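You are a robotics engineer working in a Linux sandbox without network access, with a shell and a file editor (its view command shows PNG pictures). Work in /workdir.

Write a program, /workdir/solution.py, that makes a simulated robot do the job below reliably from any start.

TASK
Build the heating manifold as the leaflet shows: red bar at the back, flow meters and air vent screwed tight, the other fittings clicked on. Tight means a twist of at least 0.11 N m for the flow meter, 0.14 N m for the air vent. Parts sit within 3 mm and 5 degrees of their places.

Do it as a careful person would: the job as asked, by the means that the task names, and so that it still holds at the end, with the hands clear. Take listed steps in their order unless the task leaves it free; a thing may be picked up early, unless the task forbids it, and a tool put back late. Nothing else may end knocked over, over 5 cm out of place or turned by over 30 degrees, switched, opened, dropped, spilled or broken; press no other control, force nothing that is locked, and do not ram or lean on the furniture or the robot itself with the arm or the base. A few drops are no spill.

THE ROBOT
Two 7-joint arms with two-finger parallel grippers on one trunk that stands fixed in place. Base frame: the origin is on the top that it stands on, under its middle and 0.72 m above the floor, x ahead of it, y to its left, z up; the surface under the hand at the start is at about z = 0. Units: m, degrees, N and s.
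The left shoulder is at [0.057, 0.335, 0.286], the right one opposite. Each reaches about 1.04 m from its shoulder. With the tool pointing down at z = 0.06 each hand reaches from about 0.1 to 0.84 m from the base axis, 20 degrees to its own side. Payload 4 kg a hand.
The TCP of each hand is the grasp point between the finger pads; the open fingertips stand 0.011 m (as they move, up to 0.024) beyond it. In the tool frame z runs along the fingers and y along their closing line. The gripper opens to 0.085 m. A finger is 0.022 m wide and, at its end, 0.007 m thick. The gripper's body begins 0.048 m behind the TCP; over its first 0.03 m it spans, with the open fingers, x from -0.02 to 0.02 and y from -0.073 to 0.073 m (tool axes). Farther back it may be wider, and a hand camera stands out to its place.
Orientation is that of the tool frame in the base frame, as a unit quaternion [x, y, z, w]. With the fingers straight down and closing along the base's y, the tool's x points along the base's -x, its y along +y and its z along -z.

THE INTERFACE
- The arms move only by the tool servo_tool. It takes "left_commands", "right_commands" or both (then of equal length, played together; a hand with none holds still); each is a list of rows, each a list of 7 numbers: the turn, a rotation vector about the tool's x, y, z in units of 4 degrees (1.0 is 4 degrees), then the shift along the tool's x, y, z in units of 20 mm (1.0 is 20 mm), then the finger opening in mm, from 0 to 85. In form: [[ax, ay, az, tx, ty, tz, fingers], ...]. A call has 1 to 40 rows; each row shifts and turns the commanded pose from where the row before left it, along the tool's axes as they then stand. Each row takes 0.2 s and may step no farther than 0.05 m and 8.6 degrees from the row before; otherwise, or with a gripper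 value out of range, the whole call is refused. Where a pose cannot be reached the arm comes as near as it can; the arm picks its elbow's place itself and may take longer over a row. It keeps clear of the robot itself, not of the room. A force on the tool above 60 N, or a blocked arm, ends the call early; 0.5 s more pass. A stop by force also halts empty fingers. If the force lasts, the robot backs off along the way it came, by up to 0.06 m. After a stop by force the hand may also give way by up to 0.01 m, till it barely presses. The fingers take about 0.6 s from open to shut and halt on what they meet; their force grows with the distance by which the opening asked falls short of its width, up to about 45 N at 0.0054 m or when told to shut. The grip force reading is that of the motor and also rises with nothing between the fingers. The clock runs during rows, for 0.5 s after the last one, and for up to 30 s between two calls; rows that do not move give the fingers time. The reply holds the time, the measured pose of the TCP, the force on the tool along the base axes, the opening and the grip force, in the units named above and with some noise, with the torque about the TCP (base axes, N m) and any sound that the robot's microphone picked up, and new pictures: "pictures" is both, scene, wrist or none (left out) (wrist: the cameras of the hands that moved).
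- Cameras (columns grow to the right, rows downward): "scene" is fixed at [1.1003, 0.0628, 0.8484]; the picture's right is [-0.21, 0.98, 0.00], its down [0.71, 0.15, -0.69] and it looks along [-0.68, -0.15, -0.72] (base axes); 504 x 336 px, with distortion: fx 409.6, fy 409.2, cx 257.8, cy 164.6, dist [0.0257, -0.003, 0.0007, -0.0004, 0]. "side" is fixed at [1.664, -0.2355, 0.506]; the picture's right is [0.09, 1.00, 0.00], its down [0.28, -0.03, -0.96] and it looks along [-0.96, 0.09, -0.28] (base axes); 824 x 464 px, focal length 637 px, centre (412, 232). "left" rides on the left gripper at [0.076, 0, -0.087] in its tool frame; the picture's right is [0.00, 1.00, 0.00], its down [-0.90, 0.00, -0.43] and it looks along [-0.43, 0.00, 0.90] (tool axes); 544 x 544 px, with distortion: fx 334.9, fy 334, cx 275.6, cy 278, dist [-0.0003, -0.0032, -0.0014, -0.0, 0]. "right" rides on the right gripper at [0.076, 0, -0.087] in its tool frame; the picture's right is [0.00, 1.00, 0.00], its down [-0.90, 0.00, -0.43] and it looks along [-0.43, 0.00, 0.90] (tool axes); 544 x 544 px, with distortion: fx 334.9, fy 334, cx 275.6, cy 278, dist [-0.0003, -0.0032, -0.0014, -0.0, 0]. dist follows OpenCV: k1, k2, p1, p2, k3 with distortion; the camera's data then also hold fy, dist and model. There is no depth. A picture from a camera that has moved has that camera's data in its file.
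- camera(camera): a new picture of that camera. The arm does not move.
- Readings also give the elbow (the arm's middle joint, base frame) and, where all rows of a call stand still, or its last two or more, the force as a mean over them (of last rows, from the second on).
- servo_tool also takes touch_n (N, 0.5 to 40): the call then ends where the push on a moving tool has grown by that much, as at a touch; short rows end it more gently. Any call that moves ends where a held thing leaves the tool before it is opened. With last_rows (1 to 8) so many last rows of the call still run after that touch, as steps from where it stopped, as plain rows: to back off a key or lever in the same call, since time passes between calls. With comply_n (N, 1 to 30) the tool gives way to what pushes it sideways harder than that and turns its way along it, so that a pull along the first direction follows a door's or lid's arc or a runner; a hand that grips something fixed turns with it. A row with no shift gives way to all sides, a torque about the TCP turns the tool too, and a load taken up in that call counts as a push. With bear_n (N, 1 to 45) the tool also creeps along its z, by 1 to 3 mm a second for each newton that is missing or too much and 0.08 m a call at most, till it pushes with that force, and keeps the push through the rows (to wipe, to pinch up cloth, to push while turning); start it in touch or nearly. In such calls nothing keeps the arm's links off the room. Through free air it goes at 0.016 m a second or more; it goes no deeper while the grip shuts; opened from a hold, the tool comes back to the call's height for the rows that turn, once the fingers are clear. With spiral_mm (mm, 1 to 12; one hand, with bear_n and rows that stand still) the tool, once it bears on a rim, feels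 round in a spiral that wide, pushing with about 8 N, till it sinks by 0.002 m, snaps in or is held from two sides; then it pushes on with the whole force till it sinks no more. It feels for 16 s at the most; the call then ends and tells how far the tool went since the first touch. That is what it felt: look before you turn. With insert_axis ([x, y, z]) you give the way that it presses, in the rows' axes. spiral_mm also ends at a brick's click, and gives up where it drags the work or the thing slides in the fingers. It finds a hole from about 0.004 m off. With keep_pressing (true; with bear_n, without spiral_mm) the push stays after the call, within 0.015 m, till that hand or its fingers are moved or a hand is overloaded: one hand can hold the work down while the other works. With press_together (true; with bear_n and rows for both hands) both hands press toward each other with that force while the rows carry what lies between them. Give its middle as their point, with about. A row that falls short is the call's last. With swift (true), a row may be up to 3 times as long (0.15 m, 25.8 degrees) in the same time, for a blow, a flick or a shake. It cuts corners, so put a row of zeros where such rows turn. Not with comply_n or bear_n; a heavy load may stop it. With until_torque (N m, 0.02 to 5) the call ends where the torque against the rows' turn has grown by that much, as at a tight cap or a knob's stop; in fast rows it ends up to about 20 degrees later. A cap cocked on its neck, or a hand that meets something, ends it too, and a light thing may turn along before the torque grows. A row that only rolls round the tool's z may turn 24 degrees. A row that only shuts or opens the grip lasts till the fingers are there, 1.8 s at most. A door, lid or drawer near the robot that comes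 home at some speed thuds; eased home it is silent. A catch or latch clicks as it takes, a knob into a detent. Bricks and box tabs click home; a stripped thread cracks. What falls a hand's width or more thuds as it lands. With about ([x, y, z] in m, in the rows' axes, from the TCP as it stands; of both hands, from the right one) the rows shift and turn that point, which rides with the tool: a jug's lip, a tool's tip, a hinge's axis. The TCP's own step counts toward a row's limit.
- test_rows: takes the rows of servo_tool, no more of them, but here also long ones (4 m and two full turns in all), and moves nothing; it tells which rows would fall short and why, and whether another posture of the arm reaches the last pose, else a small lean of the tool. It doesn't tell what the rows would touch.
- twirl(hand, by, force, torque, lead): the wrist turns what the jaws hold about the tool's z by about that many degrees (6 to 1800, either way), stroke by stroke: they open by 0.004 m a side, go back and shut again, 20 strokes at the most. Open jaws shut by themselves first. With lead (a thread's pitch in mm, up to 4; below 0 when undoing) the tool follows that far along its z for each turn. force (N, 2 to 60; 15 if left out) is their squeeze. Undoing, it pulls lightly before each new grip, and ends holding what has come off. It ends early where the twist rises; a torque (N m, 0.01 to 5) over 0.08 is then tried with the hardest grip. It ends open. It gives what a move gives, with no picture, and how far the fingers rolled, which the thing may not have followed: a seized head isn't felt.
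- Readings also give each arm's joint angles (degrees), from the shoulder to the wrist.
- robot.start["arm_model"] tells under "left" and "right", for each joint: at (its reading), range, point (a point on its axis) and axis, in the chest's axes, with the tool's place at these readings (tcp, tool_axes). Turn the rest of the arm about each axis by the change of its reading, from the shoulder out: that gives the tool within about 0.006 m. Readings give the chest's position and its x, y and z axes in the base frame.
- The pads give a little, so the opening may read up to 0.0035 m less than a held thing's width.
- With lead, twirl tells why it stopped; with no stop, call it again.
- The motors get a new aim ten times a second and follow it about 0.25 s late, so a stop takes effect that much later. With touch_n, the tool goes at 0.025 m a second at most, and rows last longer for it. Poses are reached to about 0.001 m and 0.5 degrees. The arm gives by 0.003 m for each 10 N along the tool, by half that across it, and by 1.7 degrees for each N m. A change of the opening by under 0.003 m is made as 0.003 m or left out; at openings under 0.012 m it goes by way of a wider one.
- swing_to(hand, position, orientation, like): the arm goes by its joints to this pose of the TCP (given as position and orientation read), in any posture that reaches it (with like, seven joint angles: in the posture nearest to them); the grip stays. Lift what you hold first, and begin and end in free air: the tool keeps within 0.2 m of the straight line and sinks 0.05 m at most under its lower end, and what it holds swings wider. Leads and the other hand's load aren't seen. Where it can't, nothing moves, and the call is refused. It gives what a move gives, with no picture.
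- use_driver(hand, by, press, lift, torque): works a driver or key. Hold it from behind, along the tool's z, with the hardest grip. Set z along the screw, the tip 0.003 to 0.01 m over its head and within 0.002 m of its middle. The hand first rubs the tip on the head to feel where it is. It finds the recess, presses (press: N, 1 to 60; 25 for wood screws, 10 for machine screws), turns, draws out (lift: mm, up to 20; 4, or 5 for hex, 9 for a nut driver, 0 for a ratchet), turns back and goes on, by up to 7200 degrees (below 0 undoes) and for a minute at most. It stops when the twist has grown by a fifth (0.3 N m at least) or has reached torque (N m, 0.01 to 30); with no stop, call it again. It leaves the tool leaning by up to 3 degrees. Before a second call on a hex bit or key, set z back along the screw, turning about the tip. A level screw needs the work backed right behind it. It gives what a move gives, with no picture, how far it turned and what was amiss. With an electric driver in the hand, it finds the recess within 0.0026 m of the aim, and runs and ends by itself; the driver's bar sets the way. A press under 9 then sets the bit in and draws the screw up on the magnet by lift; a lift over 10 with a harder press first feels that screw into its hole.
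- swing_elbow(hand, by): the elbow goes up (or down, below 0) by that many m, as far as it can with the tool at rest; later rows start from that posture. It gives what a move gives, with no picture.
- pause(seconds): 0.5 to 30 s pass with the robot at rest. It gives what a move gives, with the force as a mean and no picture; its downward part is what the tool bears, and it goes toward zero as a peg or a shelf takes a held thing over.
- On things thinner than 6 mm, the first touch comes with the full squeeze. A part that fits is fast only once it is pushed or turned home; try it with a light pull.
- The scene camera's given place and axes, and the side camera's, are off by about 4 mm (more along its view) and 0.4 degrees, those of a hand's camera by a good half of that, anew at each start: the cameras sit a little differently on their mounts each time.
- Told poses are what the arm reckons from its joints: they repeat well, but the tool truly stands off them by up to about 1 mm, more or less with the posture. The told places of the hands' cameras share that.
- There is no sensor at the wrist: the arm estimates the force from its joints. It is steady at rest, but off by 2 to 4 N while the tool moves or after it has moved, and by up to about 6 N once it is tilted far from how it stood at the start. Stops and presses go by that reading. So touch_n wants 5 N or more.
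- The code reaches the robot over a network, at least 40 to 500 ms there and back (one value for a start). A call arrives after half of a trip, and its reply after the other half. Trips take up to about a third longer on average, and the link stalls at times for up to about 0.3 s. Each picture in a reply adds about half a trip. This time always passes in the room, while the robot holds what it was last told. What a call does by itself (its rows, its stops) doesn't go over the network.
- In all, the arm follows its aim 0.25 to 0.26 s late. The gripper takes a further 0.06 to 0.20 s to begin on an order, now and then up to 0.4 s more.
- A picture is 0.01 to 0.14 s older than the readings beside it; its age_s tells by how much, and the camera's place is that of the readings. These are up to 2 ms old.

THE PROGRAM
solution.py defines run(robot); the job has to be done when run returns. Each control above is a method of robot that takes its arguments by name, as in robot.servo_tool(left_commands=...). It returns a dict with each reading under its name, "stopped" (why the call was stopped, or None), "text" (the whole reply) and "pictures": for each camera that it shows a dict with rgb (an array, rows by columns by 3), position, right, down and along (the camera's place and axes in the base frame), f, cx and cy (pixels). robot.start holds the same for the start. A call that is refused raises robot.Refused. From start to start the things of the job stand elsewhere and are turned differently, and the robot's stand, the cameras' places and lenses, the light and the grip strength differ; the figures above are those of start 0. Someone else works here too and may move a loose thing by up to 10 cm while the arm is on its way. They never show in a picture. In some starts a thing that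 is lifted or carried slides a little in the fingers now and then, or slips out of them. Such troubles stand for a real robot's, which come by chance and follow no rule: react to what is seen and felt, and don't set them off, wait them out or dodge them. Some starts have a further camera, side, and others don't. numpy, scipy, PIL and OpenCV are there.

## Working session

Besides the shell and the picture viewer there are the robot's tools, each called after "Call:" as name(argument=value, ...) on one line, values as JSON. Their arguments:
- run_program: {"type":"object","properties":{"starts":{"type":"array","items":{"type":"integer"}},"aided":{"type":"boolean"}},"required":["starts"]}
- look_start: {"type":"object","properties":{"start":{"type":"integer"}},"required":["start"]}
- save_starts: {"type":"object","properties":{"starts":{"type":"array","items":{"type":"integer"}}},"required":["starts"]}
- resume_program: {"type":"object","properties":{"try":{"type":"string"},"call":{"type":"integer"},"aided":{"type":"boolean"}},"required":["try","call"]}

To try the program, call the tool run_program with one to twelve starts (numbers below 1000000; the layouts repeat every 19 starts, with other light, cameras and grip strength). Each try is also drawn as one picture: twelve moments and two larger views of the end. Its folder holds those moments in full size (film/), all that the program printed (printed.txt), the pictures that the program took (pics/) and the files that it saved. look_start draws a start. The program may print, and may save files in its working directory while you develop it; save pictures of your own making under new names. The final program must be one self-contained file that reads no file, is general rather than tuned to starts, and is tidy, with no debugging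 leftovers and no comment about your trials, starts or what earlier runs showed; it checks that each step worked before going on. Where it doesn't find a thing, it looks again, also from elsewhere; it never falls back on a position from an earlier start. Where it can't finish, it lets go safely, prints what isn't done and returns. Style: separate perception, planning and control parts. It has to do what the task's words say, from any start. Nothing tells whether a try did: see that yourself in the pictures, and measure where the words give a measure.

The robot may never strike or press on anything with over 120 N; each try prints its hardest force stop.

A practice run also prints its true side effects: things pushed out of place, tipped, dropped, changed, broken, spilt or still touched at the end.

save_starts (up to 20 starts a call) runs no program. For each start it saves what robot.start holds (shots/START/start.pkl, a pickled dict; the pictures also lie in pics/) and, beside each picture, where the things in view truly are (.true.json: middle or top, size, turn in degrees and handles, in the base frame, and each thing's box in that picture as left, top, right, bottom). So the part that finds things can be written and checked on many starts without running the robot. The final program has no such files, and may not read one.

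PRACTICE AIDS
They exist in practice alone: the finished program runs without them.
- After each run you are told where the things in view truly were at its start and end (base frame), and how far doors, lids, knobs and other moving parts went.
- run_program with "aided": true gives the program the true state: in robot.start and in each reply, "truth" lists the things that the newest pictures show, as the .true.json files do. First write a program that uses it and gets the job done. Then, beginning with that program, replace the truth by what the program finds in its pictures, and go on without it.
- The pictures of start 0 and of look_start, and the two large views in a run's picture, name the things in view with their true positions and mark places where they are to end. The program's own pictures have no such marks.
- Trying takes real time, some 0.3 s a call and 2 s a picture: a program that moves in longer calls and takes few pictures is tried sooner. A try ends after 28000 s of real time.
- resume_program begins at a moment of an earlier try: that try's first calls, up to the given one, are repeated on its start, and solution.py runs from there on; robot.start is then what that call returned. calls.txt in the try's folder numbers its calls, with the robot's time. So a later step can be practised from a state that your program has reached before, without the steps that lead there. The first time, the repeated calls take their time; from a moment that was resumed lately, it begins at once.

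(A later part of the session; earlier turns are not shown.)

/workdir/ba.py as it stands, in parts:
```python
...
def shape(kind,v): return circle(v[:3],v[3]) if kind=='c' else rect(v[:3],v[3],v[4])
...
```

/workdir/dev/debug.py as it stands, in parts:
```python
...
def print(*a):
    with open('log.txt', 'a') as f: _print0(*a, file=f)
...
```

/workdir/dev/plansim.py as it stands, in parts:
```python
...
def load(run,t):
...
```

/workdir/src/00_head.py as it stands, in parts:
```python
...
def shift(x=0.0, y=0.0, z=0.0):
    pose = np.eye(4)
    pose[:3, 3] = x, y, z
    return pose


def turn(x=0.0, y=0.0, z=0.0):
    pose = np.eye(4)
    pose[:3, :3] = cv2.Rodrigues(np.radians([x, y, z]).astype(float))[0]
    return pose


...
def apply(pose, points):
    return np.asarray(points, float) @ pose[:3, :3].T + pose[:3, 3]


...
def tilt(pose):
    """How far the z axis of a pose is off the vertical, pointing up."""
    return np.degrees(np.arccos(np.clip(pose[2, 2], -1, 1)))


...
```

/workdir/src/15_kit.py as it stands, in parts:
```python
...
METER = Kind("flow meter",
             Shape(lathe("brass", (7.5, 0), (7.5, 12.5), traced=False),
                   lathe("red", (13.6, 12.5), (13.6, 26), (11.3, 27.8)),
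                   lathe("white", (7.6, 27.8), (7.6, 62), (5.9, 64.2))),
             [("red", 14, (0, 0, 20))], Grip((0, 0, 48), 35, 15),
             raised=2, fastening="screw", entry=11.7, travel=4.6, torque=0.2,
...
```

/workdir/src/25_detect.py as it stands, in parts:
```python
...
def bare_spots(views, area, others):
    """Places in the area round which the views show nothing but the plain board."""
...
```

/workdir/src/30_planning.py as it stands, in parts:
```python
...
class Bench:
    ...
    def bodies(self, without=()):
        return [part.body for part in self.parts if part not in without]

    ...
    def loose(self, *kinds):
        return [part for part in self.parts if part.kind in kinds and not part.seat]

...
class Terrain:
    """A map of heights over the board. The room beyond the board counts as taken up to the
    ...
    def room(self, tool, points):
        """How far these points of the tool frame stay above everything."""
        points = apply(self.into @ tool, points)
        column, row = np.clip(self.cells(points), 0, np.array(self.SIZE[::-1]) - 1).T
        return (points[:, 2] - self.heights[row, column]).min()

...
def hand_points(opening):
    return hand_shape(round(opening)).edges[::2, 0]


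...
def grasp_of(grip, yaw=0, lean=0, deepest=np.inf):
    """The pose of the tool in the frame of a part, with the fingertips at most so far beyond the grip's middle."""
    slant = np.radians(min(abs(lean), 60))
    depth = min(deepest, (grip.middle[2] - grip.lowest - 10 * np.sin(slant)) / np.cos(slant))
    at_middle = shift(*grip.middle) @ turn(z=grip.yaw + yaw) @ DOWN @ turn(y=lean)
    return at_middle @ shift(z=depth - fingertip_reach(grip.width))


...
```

```bash
cd /workdir && cat > dev/ed.py <<'E'
def edit(p,*pairs):
    s=open(p).read()
    for a,b in pairs:
        assert s.count(a)==1,(p,a,s.count(a))
        s=s.replace(a,b)
    open(p,'w').write(s)
def between(p,a,b,new):
    s=open(p).read(); i=s.index(a); j=s.index(b,i) if b else len(s); open(p,'w').write(s[:i]+new+s[j:])
E
cat > /tmp/a.py <<'E'
import sys; sys.argv=['x','0']; __name__='m'
exec(open('/workdir/dev/plansim.py').read())
job=load('027_start21',1155.5); b=job.bench
part=[p for p in b.loose(METER) if not p.stands][0]
print(len(bare_spots(job.views,b.board,b.bodies())))
q=b.frame@shift(0,-170)@turn(y=100); part.pose=shift(z=18-apply(q,METER.shape.corners)[:,2].min())@q
up=b.frame@shift(0,-170,18)
T=Terrain(b.frame,[],18,2)
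for g in METER.spare_grips:
  for lean in range(-100,101,5):
    row=''
    for yaw in (0,):
      for d in (11,8,5,2,-1,-4):
        G=grasp_of(g,yaw,lean,d); pts=hand_points(g.width+16); body=pts[pts[:,2]<-60]
        a,c=part.pose@G,up@G
        if 180-tilt(a)<70 and 180-tilt(c)<70: row+=f" | {T.room(a,pts):4.0f} {T.room(a,body):3.0f} /{T.room(c,pts):3.0f} {T.room(c,body):3.0f}"
    if row: print(g.width,lean,round(180-tilt(a)),row)
q=b.frame@shift(0,-170)@turn(y=-100); part.pose=shift(z=18-apply(q,METER.shape.corners)[:,2].min())@q
for g in METER.spare_grips:
  for lean in range(-100,101,5):
    row=''
    for d in (11,8,5,2,-1,-4):
        G=grasp_of(g,0,lean,d); pts=hand_points(g.width+16); body=pts[pts[:,2]<-60]
        a,c=part.pose@G,up@G
        if 180-tilt(a)<70 and 180-tilt(c)<70: row+=f" | {T.room(a,pts):4.0f} {T.room(a,body):3.0f} /{T.room(c,pts):3.0f} {T.room(c,body):3.0f}"
    if row: print(g.width,lean,round(180-tilt(a)),row)
E
python /tmp/a.py
```

```text
Traceback (most recent call last):
  File "/tmp/a.py", line 2, in <module>
    exec(open('/workdir/dev/plansim.py').read())
    ~~~~^^^^^^^^^^^^^^^^^^^^^^^^^^^^^^^^^^^^^^^^
  File "<string>", line 1, in <module>
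  File "<string>", line 1, in <module>
  File "<string>", line 4, in <module>
  File "/workdir/src/30_planning.py", line 253, in <module>
    @dataclass
     ^^^^^^^^^
AttributeError: 'NoneType' object has no attribute '__dict__'. Did you mean: '__dir__'?
```

```bash
cd /workdir && ls && wc -l src/*.py && cat build.sh && ls dev runs
```

```text
ba.py
ba4.pkl
build.sh
cad.pkl
cad0.pkl
cadg.pkl
dev
geo.py
last.sh
pics
runs
sheet.py
shots
solution.py
src
src_019
src_020
src_022
src_027
start0
t1.py
t2.py
t3.py
t4.py
tab.py
v
   79 src/00_head.py
   71 src/10_solids.py
  155 src/15_kit.py
  165 src/20_perception.py
  190 src/25_detect.py
  326 src/30_planning.py
  157 src/40_control.py
  464 src/50_job.py
 1607 total
cd /workdir; cat src/*.py > solution.py; [ "$1" = final ] || cat dev/debug.py >> solution.py; python -c "import solution" && wc -l solution.py
dev:
cad.py
d1.py
d2.py
d3.py
d4.py
debug.py
drops.py
e1.py
e2.py
e3.py
e4.py
e5.py
e6.py
e7.py
e8.py
ed.py
f.sh
fall.py
fall2.py
fall3.py
fall4.py
fall5.py
fall6.py
fall7.py
fitcad.py
h1.py
h2.py
h3.py
h4.py
held.py
lib.py
plansim.py
pv.py
resume.py
run.py
snaps.py
t1.py
t2.py
t3.py
t4.py
t5.py
x_drop.py
x_dropbar.py
x_lean.py
x_slip.py
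x_t1.py

runs:
002_start16
003_start0
004_start0
005_start4
006_start4
007_start4
008_start4
009_start4
010_start4
011_start4
012_start4
013_start4
014_start0
015_start4
016_start4
017_start4
018_start2
018_start4
019_start0
019_start16
019_start2
019_start4
020_start1
020_start10
020_start12
020_start13
020_start14
020_start3
020_start30
020_start5
020_start6
020_start7
020_start8
020_start9
021_start0
021_start16
021_start2
021_start4
022_start13
022_start15
022_start17
022_start18
022_start35
022_start40
022_start42
022_start45
022_start47
022_start8
022_start9
023_start45
024_start0
024_start1
024_start16
024_start2
024_start3
024_start4
024_start5
024_start6
025_start0
026_start15
026_start45
027_start19
027_start20
027_start21
027_start22
027_start23
027_start24
027_start25
027_start27
027_start33
027_start35
027_start37
027_start54
```

```bash
cd /workdir && cat src/00_head.py src/10_solids.py src/15_kit.py
```

```text
"""Builds the underfloor heating manifold from its kit with two arms.

Lengths are in mm and angles in degrees. A pose is a 4 x 4 matrix, in the base frame unless
its name says otherwise. The file has five parts: the kit's dimensions, perception, planning,
control, and the job that ties them together.
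"""
from copy import copy
from dataclasses import dataclass, replace
from functools import lru_cache
from itertools import chain, islice, product

import cv2
import numpy as np
from scipy.ndimage import maximum_filter, maximum_filter1d
from scipy.optimize import linear_sum_assignment
from scipy.spatial import ConvexHull
from scipy.spatial.transform import Rotation


def shift(x=0.0, y=0.0, z=0.0):
    pose = np.eye(4)
    pose[:3, 3] = x, y, z
    return pose


def turn(x=0.0, y=0.0, z=0.0):
    pose = np.eye(4)
    pose[:3, :3] = cv2.Rodrigues(np.radians([x, y, z]).astype(float))[0]
    return pose


def at_height(pose, z):
    return shift(z=z - pose[2, 3]) @ pose


def pose_of(position, axes):
    pose = shift(*position)
    pose[:3, :3] = Rotation.from_matrix(axes).as_matrix()
    return pose


def apply(pose, points):
    return np.asarray(points, float) @ pose[:3, :3].T + pose[:3, 3]


def inverse(pose):
    return np.linalg.inv(pose)


def unit(vectors):
    return vectors / (np.linalg.norm(vectors, axis=-1, keepdims=True) + 1e-12)


def wrap(angle):
    return (angle + 180) % 360 - 180


def bearing(vector):
    return np.degrees(np.arctan2(vector[1], vector[0]))


def tilt(pose):
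    """How far the z axis of a pose is off the vertical, pointing up."""
    return np.degrees(np.arccos(np.clip(pose[2, 2], -1, 1)))


def distance(a, b):
    return np.linalg.norm(a[:3, 3] - b[:3, 3])


def rotation_between(a, b):
    """The turn that takes pose a to pose b, as a rotation vector in a's axes."""
    return Rotation.from_matrix(a[:3, :3].T @ b[:3, :3]).as_rotvec(degrees=True)


def coincide(a, b, length, angle):
    return distance(a, b) < length and np.linalg.norm(rotation_between(a, b)) < angle


# ======================================================================================
# The kit: every part is a few convex solids, with its origin under the middle of its foot
# ======================================================================================

# What sets a colour apart from a grey background, as weights on red, green and blue.
TONES = {"red": (1, -1, 0), "blue": (-1, 0, 1), "brass": (0, 1, -1), "white": (0.5, 0.5, 0.5),
         "black": (-0.5, -0.5, -0.5), "silver": (0.25, 0.25, 0.25), "slate": (-0.25, -0.25, -0.25), "grey": (0, 0, 0)}


class Solid:
    """A convex body of one colour, with points along its edges to compare with pictures."""

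    def __init__(self, colour, corners, traced=True):
        self.tone = np.array(TONES[colour], float)
        self.corners = np.array(corners, float)
        hull = ConvexHull(self.corners)
        self.planes = np.unique(hull.equations.round(4), axis=0)
        self.centre = self.corners.mean(0)
        self.radius = np.linalg.norm(self.corners - self.centre, axis=1).max()
        self.edges = self._edge_points(hull) if traced else np.zeros((0, 5, 3))

    def moved(self, pose):
        solid = copy(self)
        solid.corners, solid.centre = apply(pose, self.corners), apply(pose, self.centre)
        solid.planes = self.planes @ inverse(pose)
        solid.edges = self.edges.copy()
        solid.edges[:, :4] = self.edges[:, :4] @ pose[:3, :3].T
        solid.edges[:, 0] += pose[:3, 3]
        return solid

    def _edge_points(self, hull, spacing=2.0):
        """Rows of: point, direction of its edge, the normals of its two faces, tone."""
        rows = []
        for face, corner in product(range(len(hull.simplices)), range(3)):
            other = hull.neighbors[face, corner]
            one, two = hull.equations[[face, other], :3]
            if face < other and one @ two < 0.9999:
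                a, b = self.corners[np.delete(hull.simplices[face], corner)]
                count = int(np.clip(np.linalg.norm(b - a) / spacing, 1, 60))
                rows += [(a + (b - a) * (i + 0.5) / count, unit(b - a), one, two, self.tone)
                         for i in range(count)]
        return np.array(rows)


def lathe(colour, *profile, x=0.0, y=0.0, traced=True):
    """A round solid about an upright axis; the profile lists (radius, height)."""
    angles = np.arange(28) * 2 * np.pi / 28
    return Solid(colour, [(x + r * np.cos(a), y + r * np.sin(a), z) for r, z in profile for a in angles], traced)


def disc(colour, radius, z, x=0.0, y=0.0):
    return lathe(colour, (radius, z - 0.05), (radius, z + 0.05), x=x, y=y)


def box(colour, xs, ys, zs, traced=True):
    return Solid(colour, list(product(xs, ys, zs)), traced)


def around(middle, half):
    return middle - half, middle + half


class Shape:
    def __init__(self, *solids):
        self.solids = solids
        self.edges = np.concatenate([solid.edges for solid in solids])
        self.corners = np.concatenate([solid.corners for solid in solids])
        self.centre = (self.corners.min(0) + self.corners.max(0)) / 2
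        self.height = self.corners[:, 2].max()


@dataclass
class Grip:
    middle: tuple              # the middle of where the pads hold a part
    lowest: float              # how low the fingertips go on it
    width: float               # its width between the pads
    yaw: int = 0               # 0 if they close along its y, 90 if along its x


@dataclass(eq=False)
class Kind:
    name: str
    shape: Shape
    marks: list                # one or two patches to spot it by: (colour, radius, place)
    grip: Grip = None
    period: int = 0            # it looks the same after this turn about z; 0 if it is round
    raised: float = 0.0        # the height of its origin over the board, as it comes in the kit
    fastening: str = "rest"    # rest, click or screw
    entry: float = 0.0         # how far it sinks from the rim of its seat till it is home
    travel: float = 0.0        # how much of that takes pushing or turning
    torque: float = 0.0        # N m to tighten it with
    fallen_marks: list = None  # what to spot it by once it has fallen over, if not its marks
    spare_grips: list = None   # how to take it only to move it; the first closes along the axis that it tips about

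    def __post_init__(self):
        self.fallen_marks = self.fallen_marks or self.marks

    @property
    def hinge(self):
        return turn(z=self.spare_grips[0].yaw)[:3, 1]


def plate_shape():
    solids = [box("slate", (-181, 155), (-70, 70), (0, 6.3), traced=False)]
    solids += [box(colour, (-179.5, -123.5), around(y, 10), (6.3, 6.4)) for colour, y in (("red", 42), ("blue", -42))]
    for x, y in product((-111, 111), (-42, 42)):
        solids.append(box("black", around(x, 9.6), around(y, 23.8), (6.3, 29.2)))
        solids += [box("black", around(x, 9.6), around(y + side, 3.4), (29.2, 42.7)) for side in (-20.4, 20.4)]
    return Shape(*solids)


def socket(x, outer, inner):
    return [lathe("brass", (outer, 26), (outer, 46.8), x=x), disc("black", inner, 46.85, x=x)]


def bar_kind(name, colour, fittings):
    shape = Shape(box("grey", (-165, 160), (-16, 16), (0, 32), traced=False),
                  box("grey", (-226, -165), (-15, 15), (1, 31), traced=False),
                  *[lathe("brass", (10, -14), (10, 0), x=x) for x in CIRCUITS_X],
                  lathe("grey", (8, 30), (8, 43.6), x=SPINDLE_X, traced=False),
                  box("brass", around(SPINDLE_X, 3.35), (-2, 2), (43.6, 53.6)),
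                  *[box(colour, around(x, 2.5), (-18.4, 18.4), (-3.5, 35.5)) for x in (-125.2, 125.2)],
                  *socket(THERMOMETER_X, 8.65, 4.7), *fittings)
    return Kind(name, shape, [("brass", 14, (x, 0, 44)) for x in (-75, 75)], Grip((-25, 0, 20), 10, 32),
                period=360, raised=18, entry=14,
                fallen_marks=[(colour, 10, (x, 0, 16)) for x in (-125.2, 125.2)],
                spare_grips=[Grip((-25, 0, 40), 33, 24, yaw=90)])


def handle_kind(colour):
    wing = (18.5, 19.4), (12.6, 19.4), (8.2, 15.8), (8.2, 2), (18.7, 4.7)
    shape = Shape(lathe(colour, (9, 0), (9, 13.1), (6.1, 16.1)),
                  *[Solid(colour, [(side * x, y, z) for x, z in wing for y in (-3.6, 3.6)]) for side in (1, -1)])
    return Kind(f"{colour} valve handle", shape, [(colour, 10, (0, 0, 10))], Grip((0, 0, 8), 3.5, 16),
                period=180, fastening="click", entry=10, travel=1.5,
                spare_grips=[Grip((0, 0, 12), 2, 37.5, yaw=90), Grip((0, 0, 8), 2, 16)])


BOARD_TOP = 18.0
BOARD_X, BOARD_Y = (-470, 390), (-245, 90)     # the kit's board, in the frame of the plate
BOARD = box("grey", BOARD_X, BOARD_Y, (0, BOARD_TOP), traced=False)
CRADLE = Shape(*[box("grey", around(x, 9), (-24, 24), (-18, 10)) for x in (-102, 102)])     # in the frame of its bar
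RACK_TOP, RACK_RIM = 32.0, 20.0                # how high a rack is, and how far it extends round its holes
CIRCUITS_X, VENT_X, THERMOMETER_X, SPINDLE_X = (-75, -25, 25, 75), 145.2, -150.2, -191.5
THREAD_PITCH = 1.5

PLATE = Kind("plate", plate_shape(), [("red", 14, (-151.5, 42, 6)), ("blue", 14, (-151.5, -42, 6))], period=360)
FLOW_BAR = bar_kind("flow bar", "red", [s for x in (*CIRCUITS_X, VENT_X) for s in socket(x, 12.25, 8.2)])
RETURN_BAR = bar_kind("return bar", "blue",
                      [lathe("brass", (11.45, 26), (11.45, 43.4), (10.2, 46.2), x=x) for x in CIRCUITS_X]
                      + [lathe("brass", (11, 32), (11, 44), x=VENT_X, traced=False)])
CLAMP = Kind("bar clamp",
             Shape(Solid("black", [(side * x, y, z) for x, z in ((8.4, 18.2), (8.4, 25.1), (7.2, 26.3))
                                   for side, y in product((1, -1), (-23.7, 23.7))]),
                   *[box("black", (-8.4, 8.4), around(y, 3.4), (0, 18.2)) for y in (-20.3, 20.3)],
                   *[disc("white", 3.3, 26.35, y=y) for y in (-19, 19)]),
             [("white", 3.3, (0, y, 26.3)) for y in (-19, 19)], Grip((0, 0, 14), 5, 48),
             period=180, fastening="click", entry=15, travel=1.5, fallen_marks=[("black", 12, (0, 0, 18))],
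             spare_grips=[Grip((0, 0, 14), 2, 48), Grip((0, 0, 22), 10, 17, yaw=90)])
METER = Kind("flow meter",
             Shape(lathe("brass", (7.5, 0), (7.5, 12.5), traced=False),
                   lathe("red", (13.6, 12.5), (13.6, 26), (11.3, 27.8)),
                   lathe("white", (7.6, 27.8), (7.6, 62), (5.9, 64.2))),
             [("red", 14, (0, 0, 20))], Grip((0, 0, 48), 35, 15),
             raised=2, fastening="screw", entry=11.7, travel=4.6, torque=0.2,
             spare_grips=[Grip((0, 0, 46), 30, 15), Grip((0, 0, 19), 4, 27.5)])
VENT = Kind("air vent",
            Shape(lathe("brass", (7.5, 0), (7.5, 14), traced=False), lathe("brass", (14, 14), (14, 47.5)),
                  lathe("brass", (15.4, 47.5), (15.4, 51.8), (6, 54)), lathe("black", (4.4, 54), (4.4, 62))),
            [("brass", 16, (0, 0, 36))], Grip((0, 0, 38), 27, 30),
            raised=2, fastening="screw", entry=11.7, travel=4.6, torque=0.25, spare_grips=[Grip((0, 0, 34), 10, 29)])
ACTUATOR = Kind("valve actuator",
                Shape(lathe("grey", (17, 0), (17, 7.8), traced=False),
                      lathe("white", (20.1, 7.8), (20.1, 44), (18.1, 48.1)), lathe("blue", (10, 48.1), (10, 51))),
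                [("blue", 10, (0, 0, 51))], Grip((0, 0, 32), 19, 40), fastening="click", entry=12, travel=1.5,
                fallen_marks=[("white", 20, (0, 0, 26))], spare_grips=[Grip((0, 0, 28), 8, 40)])
THERMOMETER = Kind("dial thermometer",
                   Shape(lathe("grey", (4, 0), (4, 12), traced=False),
                         lathe("grey", (19.5, 12), (19.5, 23.5), traced=False),
                         disc("silver", 19.6, 23.6), disc("white", 18.05, 25.9)),
                   [("white", 19, (0, 0, 26))], Grip((0, 0, 19), 14, 40),
                   raised=2, fastening="click", entry=11.5, travel=11.5, spare_grips=[Grip((0, 0, 18), 4, 40)])
RED_HANDLE, BLUE_HANDLE = handle_kind("red"), handle_kind("blue")


@dataclass(eq=False)
class Seat:
    kind: Kind
    host: Kind
    place: tuple               # where the part's origin ends, in the frame of its host

    def __str__(self):
        return f"{self.kind.name} at ({self.place[0]:.0f}, {self.place[1]:.0f}) mm on the {self.host.name}"


# The leaflet's steps, in its order.
SEATS = [Seat(FLOW_BAR, PLATE, (0, 42, 28)), Seat(RETURN_BAR, PLATE, (0, -42, 28)),
         *[Seat(CLAMP, PLATE, (x, y, 45)) for x in (111, -111) for y in (42, -42)],
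         *[Seat(METER, FLOW_BAR, (x, 0, 35.2)) for x in CIRCUITS_X],
         Seat(VENT, FLOW_BAR, (VENT_X, 0, 35.2)),
         *[Seat(ACTUATOR, RETURN_BAR, (x, 0, 34)) for x in CIRCUITS_X],
         *[Seat(THERMOMETER, bar, (THERMOMETER_X, 0, 35.4)) for bar in (FLOW_BAR, RETURN_BAR)],
         Seat(RED_HANDLE, FLOW_BAR, (SPINDLE_X, 0, 44)), Seat(BLUE_HANDLE, RETURN_BAR, (SPINDLE_X, 0, 44))]
KINDS = list(dict.fromkeys(seat.kind for seat in SEATS))


def fingertip_reach(gap):
    """How far the fingertips stand beyond the TCP at this opening."""
    return np.sqrt(57.15 ** 2 - (gap / 2 - 5.4) ** 2) - 32.85


@lru_cache(maxsize=None)
def hand_shape(gap):
    """The gripper with its camera and the wrist, in the tool frame."""
    half, tip = gap / 2, fingertip_reach(gap)
    finger = (half, tip), (half + 7.5, tip), (half + 14, tip - 28), (half + 14, tip - 40), (half, tip - 40)
    inner_link = (half + 1, tip - 39), (half + 14, tip - 39), (half + 14, tip - 50), (20, -78), (6, -78)
    outer_link = (half + 10, tip - 38), (half + 31, tip - 45), (half + 32, tip - 55), (69, -78), (20, -78)
    solids = [box("black", (-37, 37), (-40, 40), (-78, -64)), box("black", (-40, 40), (-68, 68), (-130, -78)),
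              box("black", (55, 100), (-24, 24), (-125, -70)), box("white", (-46, 46), (-46, 46), (-330, -130))]
    for side in (1, -1):
        solids += [Solid("black", [(x, side * y, z) for x in (-across, across) for y, z in profile])
                   for profile, across in ((finger, 11.5), (inner_link, 20), (outer_link, 14))]
    return Shape(*solids)
```

```bash
cd /workdir && cat src/20_perception.py src/25_detect.py
```

```text
# ======================================================================================
# Perception: fit the outlines of the solids to the edges in the pictures
# ======================================================================================

def camera_pose(picture):
    axes = np.array([picture["right"], picture["down"], picture["along"]]).T
    return pose_of(1000 * np.array(picture["position"]), axes)


class View:
    """A picture freed of lens distortion, with the place of its camera."""

    def __init__(self, picture, told, mount=np.eye(4), blockers=()):
        self.focal = np.array([picture["f"], picture.get("fy", picture["f"])])
        self.centre = np.array([picture["cx"], picture["cy"]])
        matrix = np.vstack([np.c_[np.diag(self.focal), self.centre], [0, 0, 1]])
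        lens = np.array(picture.get("dist", np.zeros(5)), float)
        self.rgb = cv2.undistort(np.asarray(picture["rgb"], np.float32), matrix, lens)
        self.size = np.array(self.rgb.shape[1::-1])
        self.log = cv2.GaussianBlur(np.log(np.maximum(self.rgb, 0) + 20), (0, 0), 1.2)
        self.slope = np.concatenate(np.gradient(self.log, axis=(1, 0)), axis=2)
        self.told, self.pose = told, told @ mount
        self.blockers = list(blockers)

    def project(self, points):
        """The pixels of these points, and which of them lie within the picture."""
        local = apply(inverse(self.pose), points)
        pixels = local[..., :2] / np.maximum(local[..., 2:], 1.0) * self.focal + self.centre
        return pixels, (local[..., 2] > 20) & ((pixels > 5) & (pixels < self.size - 6)).all(-1)

    @staticmethod
    def sample(image, pixels):
        return cv2.remap(image, pixels.astype(np.float32), None, cv2.INTER_LINEAR, borderMode=cv2.BORDER_REPLICATE)


def cast(eye, points, bodies):
    """For the rays from the eye through the points: how far before its point each first meets
    one of the bodies (pairs of shape and pose), and the tone that it meets there."""
    lengths = np.linalg.norm(points - eye, axis=1)
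    first, tones = np.full(len(points), np.inf), np.zeros((len(points), 3))
    for shape, pose in bodies:
        start = apply(inverse(pose), eye)
        rays = (points - eye) / lengths[:, None] @ pose[:3, :3]
        for solid in shape.solids:
            to_centre = solid.centre - start
            near = np.flatnonzero(to_centre @ to_centre - (rays @ to_centre) ** 2 < solid.radius ** 2)
            if not len(near):
                continue
            rate = rays[near] @ solid.planes[:, :3].T + 1e-12
            crossing = -(solid.planes[:, :3] @ start + solid.planes[:, 3]) / rate
            enter = np.where(rate < 0, crossing, -np.inf).max(1)
            leave = np.where(rate > 0, crossing, np.inf).min(1)
            hit = (0 < enter) & (enter < leave) & (enter < first[near])
            first[near[hit]], tones[near[hit]] = enter[hit], solid.tone
    return lengths - first, tones


def outline(shape, pose, view, others=()):
    """The visible colour boundaries of a shape: their points, their outward normals in the
    picture, and the change of colour from outside to inside."""
    eye = view.pose[:3, 3]
    points, along, one, two, tones = shape.edges.transpose(1, 0, 2)
    sight = apply(inverse(pose), eye) - points
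    keep = ((one * sight).sum(1) * (two * sight).sum(1) < 0) & view.project(apply(pose, points))[1]
    outward = unit(np.cross(along[keep], sight[keep]))
    outward *= np.sign((outward * (one + two)[keep]).sum(1))[:, None]
    points, outward = apply(pose, points[keep]), outward @ pose[:3, :3].T
    hidden_by, behind = cast(eye, points + 0.4 * outward, [(shape, pose), *others, *view.blockers])
    contrast = tones[keep] - behind
    seen = (hidden_by < 1.5) & contrast.any(1)
    return points[seen], unit(outward[seen] @ view.pose[:3, :2]), unit(contrast[seen])


@dataclass
class Fit:
    pose: np.ndarray
    support: float = 0.0        # the share of the visible outline that lies on clear edges in the pictures
    evidence: float = 0.0       # the number of its points that do
    mount: np.ndarray = None    # the correction of the camera's place, where that was fitted too


def merit(fit):
    """Tells between rival accounts of one thing, of which some explain only a part of it."""
    return fit.support * fit.evidence


def sweep(shape, pose, views, offsets, others=()):
    """Tries the shape at all these offsets and gives the best."""
    scores, count = np.zeros(len(offsets)), 0
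    for view in views:
        points, normals, contrast = outline(shape, pose, view, others)
        if len(points) < 12:
            continue
        some = np.linspace(0, len(points) - 1, min(len(points), 120)).astype(int)
        pixels, inside = view.project(points[some] + offsets[:, None])
        column, row = np.moveaxis(np.where(inside[..., None], pixels + 0.5, 0).astype(int), -1, 0)
        wanted = -(normals[some, :, None] * contrast[some, None, :]).reshape(-1, 6)
        strength = np.einsum("onk,nk->on", view.slope[row, column], wanted)
        scores += (np.tanh(strength / 0.12) * inside).mean(1) * len(points)
        count += len(points)
    return Fit(shift(*offsets[scores.argmax()]) @ pose, scores.max() / count, scores.max()) if count else Fit(pose)


def grid(reach, step, first=(1, 0, 0), second=(0, 1, 0)):
    steps = np.arange(-reach, reach + 1e-6, step)
    return np.array(list(product(steps, steps))) @ np.array([first, second], float)


def measure_edges(view, points, normals, contrast, reach):
    """How many pixels along its normal the strongest fitting edge lies from each point of an
    outline (NaN where there is none), and how clear that edge is, from 0 to 1."""
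    steps = np.arange(-reach - 1, reach + 1.01, 0.25)
    colours = view.sample(view.rgb, view.project(points)[0][:, None] + steps[:, None] * normals[:, None])
    profile = np.einsum("nsk,nk->ns", colours, contrast) / (colours.mean((1, 2))[:, None] + 20)
    fall = cv2.GaussianBlur(-4 * np.gradient(profile, axis=1), (13, 1), 2.5)
    best = fall[:, 4:-4].argmax(1) + 4
    before, peak, after = (fall[np.arange(len(best)), best + k] for k in (-1, 0, 1))
    offsets = steps[best] + 0.125 * (before - after) / np.minimum(before - 2 * peak + after, -1e-9)
    return np.where((peak > 0.05) & (peak >= before) & (peak >= after), offsets, np.nan), np.tanh(peak / 0.12)


def align(shape, pose, views, spread, others=(), axes=None, mount_spread=None, reaches=(4, 3, 2, 2)):
    """Moves the shape till its outlines lie on the edges in the views. The spread tells how far
    it is likely to be off, along and about the given axes (the base's if left out)."""
    frame = shift(*apply(pose, shape.centre))
    if axes is not None:
        frame[:3, :3] = axes[:3, :3]
    prior = np.r_[spread, mount_spread or np.zeros(6)] + 1e-6
    state, start = np.zeros(12), inverse(frame) @ pose
    mount = np.eye(4)
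    for reach in reaches:
        slopes, edges = [], []
        for view in views:
            points, normals, contrast = outline(shape, pose, view, others)
            if not len(points):
                continue
            eye, camera_axes = view.pose[:3, 3], view.pose[:3, :3]
            local = (points - eye) @ camera_axes
            across = normals * view.focal / local[:, 2:]
            pull = np.c_[across, -(across * local[:, :2]).sum(1) / local[:, 2]] @ camera_axes.T
            slopes.append(np.c_[pull @ frame[:3, :3],
                                np.radians(np.cross(points - frame[:3, 3], pull)) @ frame[:3, :3],
                                -pull @ camera_axes, -np.radians(np.cross(points - eye, pull)) @ camera_axes])
            edges.append(measure_edges(view, points, normals, contrast, reach))
        if not slopes:
            return Fit(pose)
        slopes, (offsets, clearness) = np.concatenate(slopes), np.concatenate(edges, axis=1)
        found = np.isfinite(offsets)
        step = np.zeros(12)
        for tolerance in np.geomspace(reach, 0.6, 5):
            weighted = slopes[found].T / (1 + ((offsets - slopes @ step)[found] / tolerance) ** 2)
            step = np.linalg.solve(weighted @ slopes[found] + np.diag(prior ** -2),
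                                   weighted @ offsets[found] - state / prior ** 2)
        pixels_per_mm = np.linalg.norm(slopes[:, :3], axis=1)
        close = np.abs(offsets - slopes @ step) < np.maximum(1.2, 0.6 * pixels_per_mm)
        evidence = clearness[close].sum()
        state += step
        pose = frame @ shift(*state[:3]) @ turn(*state[3:6]) @ start
        if mount_spread:
            mount = shift(*state[6:9]) @ turn(*state[9:])
            for view in views:
                view.pose = view.told @ mount
    return Fit(pose, evidence / (len(offsets) + 15), evidence, mount)


LIKELY = 0.27   # the support from which a part is believed to be where it is expected
SURE = 0.4      # the same for a part that stands anywhere
CLEAR = 0.5     # the same for a part that may lie in any way


@dataclass
class Area:
    """A level rectangle, given in a frame."""
    frame: np.ndarray
    xs: tuple
    ys: tuple

    def points(self, step, height):
        x, y = np.meshgrid(np.arange(*self.xs, step), np.arange(*self.ys, step))
        return apply(at_height(self.frame, height), np.stack([x, y, np.zeros_like(x)], -1))


def spots(view, area, colour, radius, height, count, known=()):
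    """The places in the area that look most like a patch of this colour at this height,
    but for those that lie in or behind known bodies."""
    step = max(1.0, radius / 5)
    points = area.points(step, height)
    pixels, inside = view.project(points)
    tone = view.sample(view.log @ np.float32(TONES[colour]), pixels)
    inner, outer = (cv2.GaussianBlur(tone, (0, 0), share * radius / step) for share in (0.5, 1.3))
    strength = (inner - outer) * inside
    peaks = (strength == maximum_filter(strength, 5)) & (strength > 0.03)
    points = points[peaks][np.argsort(-strength[peaks])]
    return points[cast(view.pose[:3, 3], points, known)[0] < 0][:count]


def guesses(marks, view, area, level, count, known=()):
    """Poses of a part standing on this level that would put its marks on patches of colour in view."""
    found = [spots(view, area, colour, radius, level + place[2], count, known) for colour, radius, place in marks]
    places = np.array([place for _, _, place in marks], float)
    if len(places) == 1:
        return [shift(*spot) @ turn(z=bearing(area.frame[:, 0])) @ shift(*-places[0]) for spot in found[0]]
    span = places[1] - places[0]
    return [shift(*(a + b) / 2) @ turn(z=bearing(b - a) - bearing(span)) @ shift(*-places.mean(0))
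            for a, b in product(*found) if abs(np.linalg.norm(b - a) / np.linalg.norm(span) - 1) < 0.12]


def overlap(shape, a, b):
    return distance(a @ shift(z=shape.centre[2]), b @ shift(z=shape.centre[2])) < 14


def is_new(shape, pose, others):
    return not any(other is shape and overlap(shape, pose, place) for other, place in others)


def distinct(shape, fits, least):
    """The fits with at least this support, the best first, without near repeats."""
    kept = []
    for fit in sorted(fits, key=lambda fit: -fit.support):
        if fit.support >= least and not any(overlap(shape, fit.pose, other.pose) for other in kept):
            kept.append(fit)
    return kept


def level_spread(may_turn):
    return [5, 5, 0.3, 0, 0, 8 if may_turn else 0]


def best_placed(views, shape, pose):
    """The three views that look most squarely at a shape."""
    middle = apply(pose, shape.centre)
    return sorted(views, key=lambda view: -unit(middle - view.pose[:3, 3]) @ view.pose[:3, 2])[:3]


def detect(kind, views, area, level, others=()):
    """Fits of all parts of a kind that stand on this level in the area, the surest first."""
    shape, spread, fits = kind.shape, level_spread(kind.period), []
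    yaws = range(0, kind.period, 15) if kind.period and len(kind.marks) == 1 else [0]
    for view in views:
        swept = [sweep(shape, pose @ turn(z=yaw), [view], grid(7.5, 1.5), others)
                 for pose, yaw in product(guesses(kind.marks, view, area, level, 28), yaws)]
        fits += [align(shape, fit.pose, [view], spread, others, reaches=(5, 4, 3))
                 for fit in distinct(shape, swept, 0.25)]
    fits = [align(shape, fit.pose, best_placed(views, shape, fit.pose), spread, others, reaches=(3, 2, 2))
            for fit in distinct(shape, fits, 0.25)]
    return [replace(fit, pose=at_height(fit.pose, level)) for fit in distinct(shape, fits, SURE)]


def attitudes(kind, pose, views, others=()):
    """Tips and turns a part about its marks in every way, and gives the fits that explain most, the best first."""
    pivot = shift(*np.mean([place for _, _, place in kind.fallen_marks], 0))
    middle, swept = shift(*(pose @ pivot)[:3, 3]) @ turn(z=bearing(pose[:, 0])), []
    for tip in range(-165 if kind.period == 360 else 0, 181, 15):
        turns = 2 if len(kind.fallen_marks) == 2 else 24 if kind.period else 1 + int(23 * np.sin(np.radians(tip)))
        swept += [sweep(kind.shape, middle @ turn(z=360 * k / turns) @ turn(*tip * kind.hinge) @ inverse(pivot),
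                        views, grid(7.5, 1.5)) for k in range(turns)]
    fits = [align(kind.shape, fit.pose, views, [5, 5, 5, 10, 10, 10], others, reaches=(5, 4, 3, 2, 2))
            for fit in sorted(swept, key=lambda fit: -fit.evidence)[:3 * len(views)]]
    return sorted(fits, key=merit, reverse=True)


def settled(kind, pose, views, others):
    """The pose without a tilt that is too slight to tell. A round part that does lean gets a level y axis."""
    shape = kind.shape
    upright = shift(*apply(pose, shape.centre)) @ turn(z=bearing(pose[:, 0])) @ shift(*-shape.centre)
    if np.linalg.norm(apply(pose, shape.corners) - apply(upright, shape.corners), axis=1).max() < 5:
        return align(shape, upright, views, [3, 3, 3, 0, 0, 3 * bool(kind.period)], others).pose
    return pose if kind.period else pose @ turn(z=bearing(pose[2]))


def detect_fallen(kind, views, area, others):
    """Fits of parts of a kind that lie in any way in the area, on the board or on top of other things."""
    shape, rough, fits = kind.shape, [], []
    for view, level in product(views, (BOARD_TOP, BOARD_TOP + 55)):
        for pose in guesses(kind.fallen_marks, view, area, level, 6, [*others, *view.blockers]):
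            pose = attitudes(kind, pose, [view])[0].pose
            depths = np.outer(np.arange(-45, 45, 1.5), unit(apply(pose, shape.centre) - view.pose[:3, 3]))
            rough.append(sweep(shape, pose, best_placed(views, shape, pose), depths))
    rough = [fit for fit in distinct(shape, rough, 0.1) if is_new(shape, fit.pose, others)]
    for start in sorted(rough, key=merit)[-6:]:
        near = best_placed(views, shape, start.pose)
        fits += [replace(fit, pose=settled(kind, fit.pose, near, others))
                 for fit in attitudes(kind, start.pose, near, others) if fit.support >= CLEAR]
    return fits


def detect_astray(kind, views, area, others):
    """Rival fits of parts of a kind, standing or fallen, the best first. In doubt, a part is taken to stand."""
    standing = [replace(fit, evidence=1.3 * fit.evidence)
                for fit in detect(kind, views, area, BOARD_TOP + kind.raised, others)]
    fits = [fit for fit in standing + detect_fallen(kind, views, area, others) if fit.evidence > 100]
    return sorted(fits, key=merit, reverse=True)


def bare_spots(views, area, others):
    """Places in the area round which the views show nothing but the plain board."""
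    points = area.points(4, BOARD_TOP)
    clutter = np.full(points.shape[:2], np.inf)
    for view in views:
        pixels, inside = view.project(points)
        hidden = cast(view.pose[:3, 3], points.reshape(-1, 3), [*others, *view.blockers])[0] > 0
        edges = view.sample(np.linalg.norm(view.slope, axis=2), pixels)
        edges[~inside | hidden.reshape(inside.shape)] = np.inf
        clutter = np.minimum(clutter, maximum_filter(edges, 17, mode="constant", cval=np.inf))
    found = []
    for point in points[clutter < 0.06][np.argsort(clutter[clutter < 0.06])]:
        if all(np.linalg.norm(point - other) > 60 for other in found):
            found.append(point)
    return found


def locate(shape, pose, views, others, reach, may_turn):
    """The pose of a thing that is expected near this one, or None if it is not there."""
    start = sweep(shape, pose, views[:1], grid(reach, 1.0), others)
    fit = align(shape, start.pose, views, level_spread(may_turn), others)
    return at_height(fit.pose, pose[2, 3]) if fit.support >= LIKELY else None


def locate_gripped(kind, pose, view):
    """The pose of a part that the closing fingers have pushed a little."""
    fit = align(kind.shape, pose, [view], [1.5, 1.5, 0, 0, 0, 0.3 * bool(kind.period)], reaches=(6, 4, 3, 3))
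    return fit.pose if fit.support >= LIKELY else pose


def locate_held(shape, pose, grip, view, tool):
    """The pose of a part that was last seen in the fingers at this pose. One picture tells little
    of depth, so the plainest account wins: it has not moved, it has slid plumb, it has swung."""
    axes = turn(z=bearing(tool[:, 1]) - 90)
    fit = align(shape, pose, [view], [0, 0.3, 0, 0, 0, 0], axes=axes, reaches=(3, 3))
    start = sweep(shape, fit.pose, [view], np.outer(np.arange(-14, 20, 0.5), (0, 0, 1)))
    slid = align(shape, start.pose, [view], [0, 0.3, 2, 0, 0, 0], axes=axes, reaches=(4, 3, 3))
    if slid.support > fit.support + 0.1:
        fit = slid
    if fit.support < SURE:
        hinge = pose_of(apply(pose, grip.middle), axes[:3, :3])
        swings = np.arange(-90, 91, 6) if grip.yaw else np.arange(-18, 19, 6)
        swept = [sweep(shape, hinge @ turn(y=swing) @ inverse(hinge) @ pose, [view],
                       grid(12, 1.0, axes[:3, 0], (0, 0, 1))) for swing in swings]
        start = max(swept, key=merit)
        swung = align(shape, start.pose, [view], [4, 0.5, 4, 0, 6, 0], axes=axes)
        if swung.support > fit.support + 0.25:
            fit = swung
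    return fit.pose if fit.support >= LIKELY else pose


def calibrate(shape, pose, views):
    """How a hand's camera really sits on its mount, from views of one thing at several turns
    and heights of the hand. Gives that correction, or None, and the pose of the thing."""
    spread, mount_spread = [10, 10, 0.05, 0, 0, 2], [3, 3, 3, 0.4, 0.4, 0.4]
    seen = [sweep(shape, pose, [view], grid(24, 1.5)).pose[:3, 3] for view in views]
    start = shift(*np.mean(seen, 0) - pose[:3, 3]) @ pose
    fit = align(shape, start, views, spread, mount_spread=mount_spread, reaches=(14, 10, 7, 5, 3, 2, 2))
    return (fit.mount, at_height(fit.pose, pose[2, 3])) if fit.support >= SURE else (None, pose)
```

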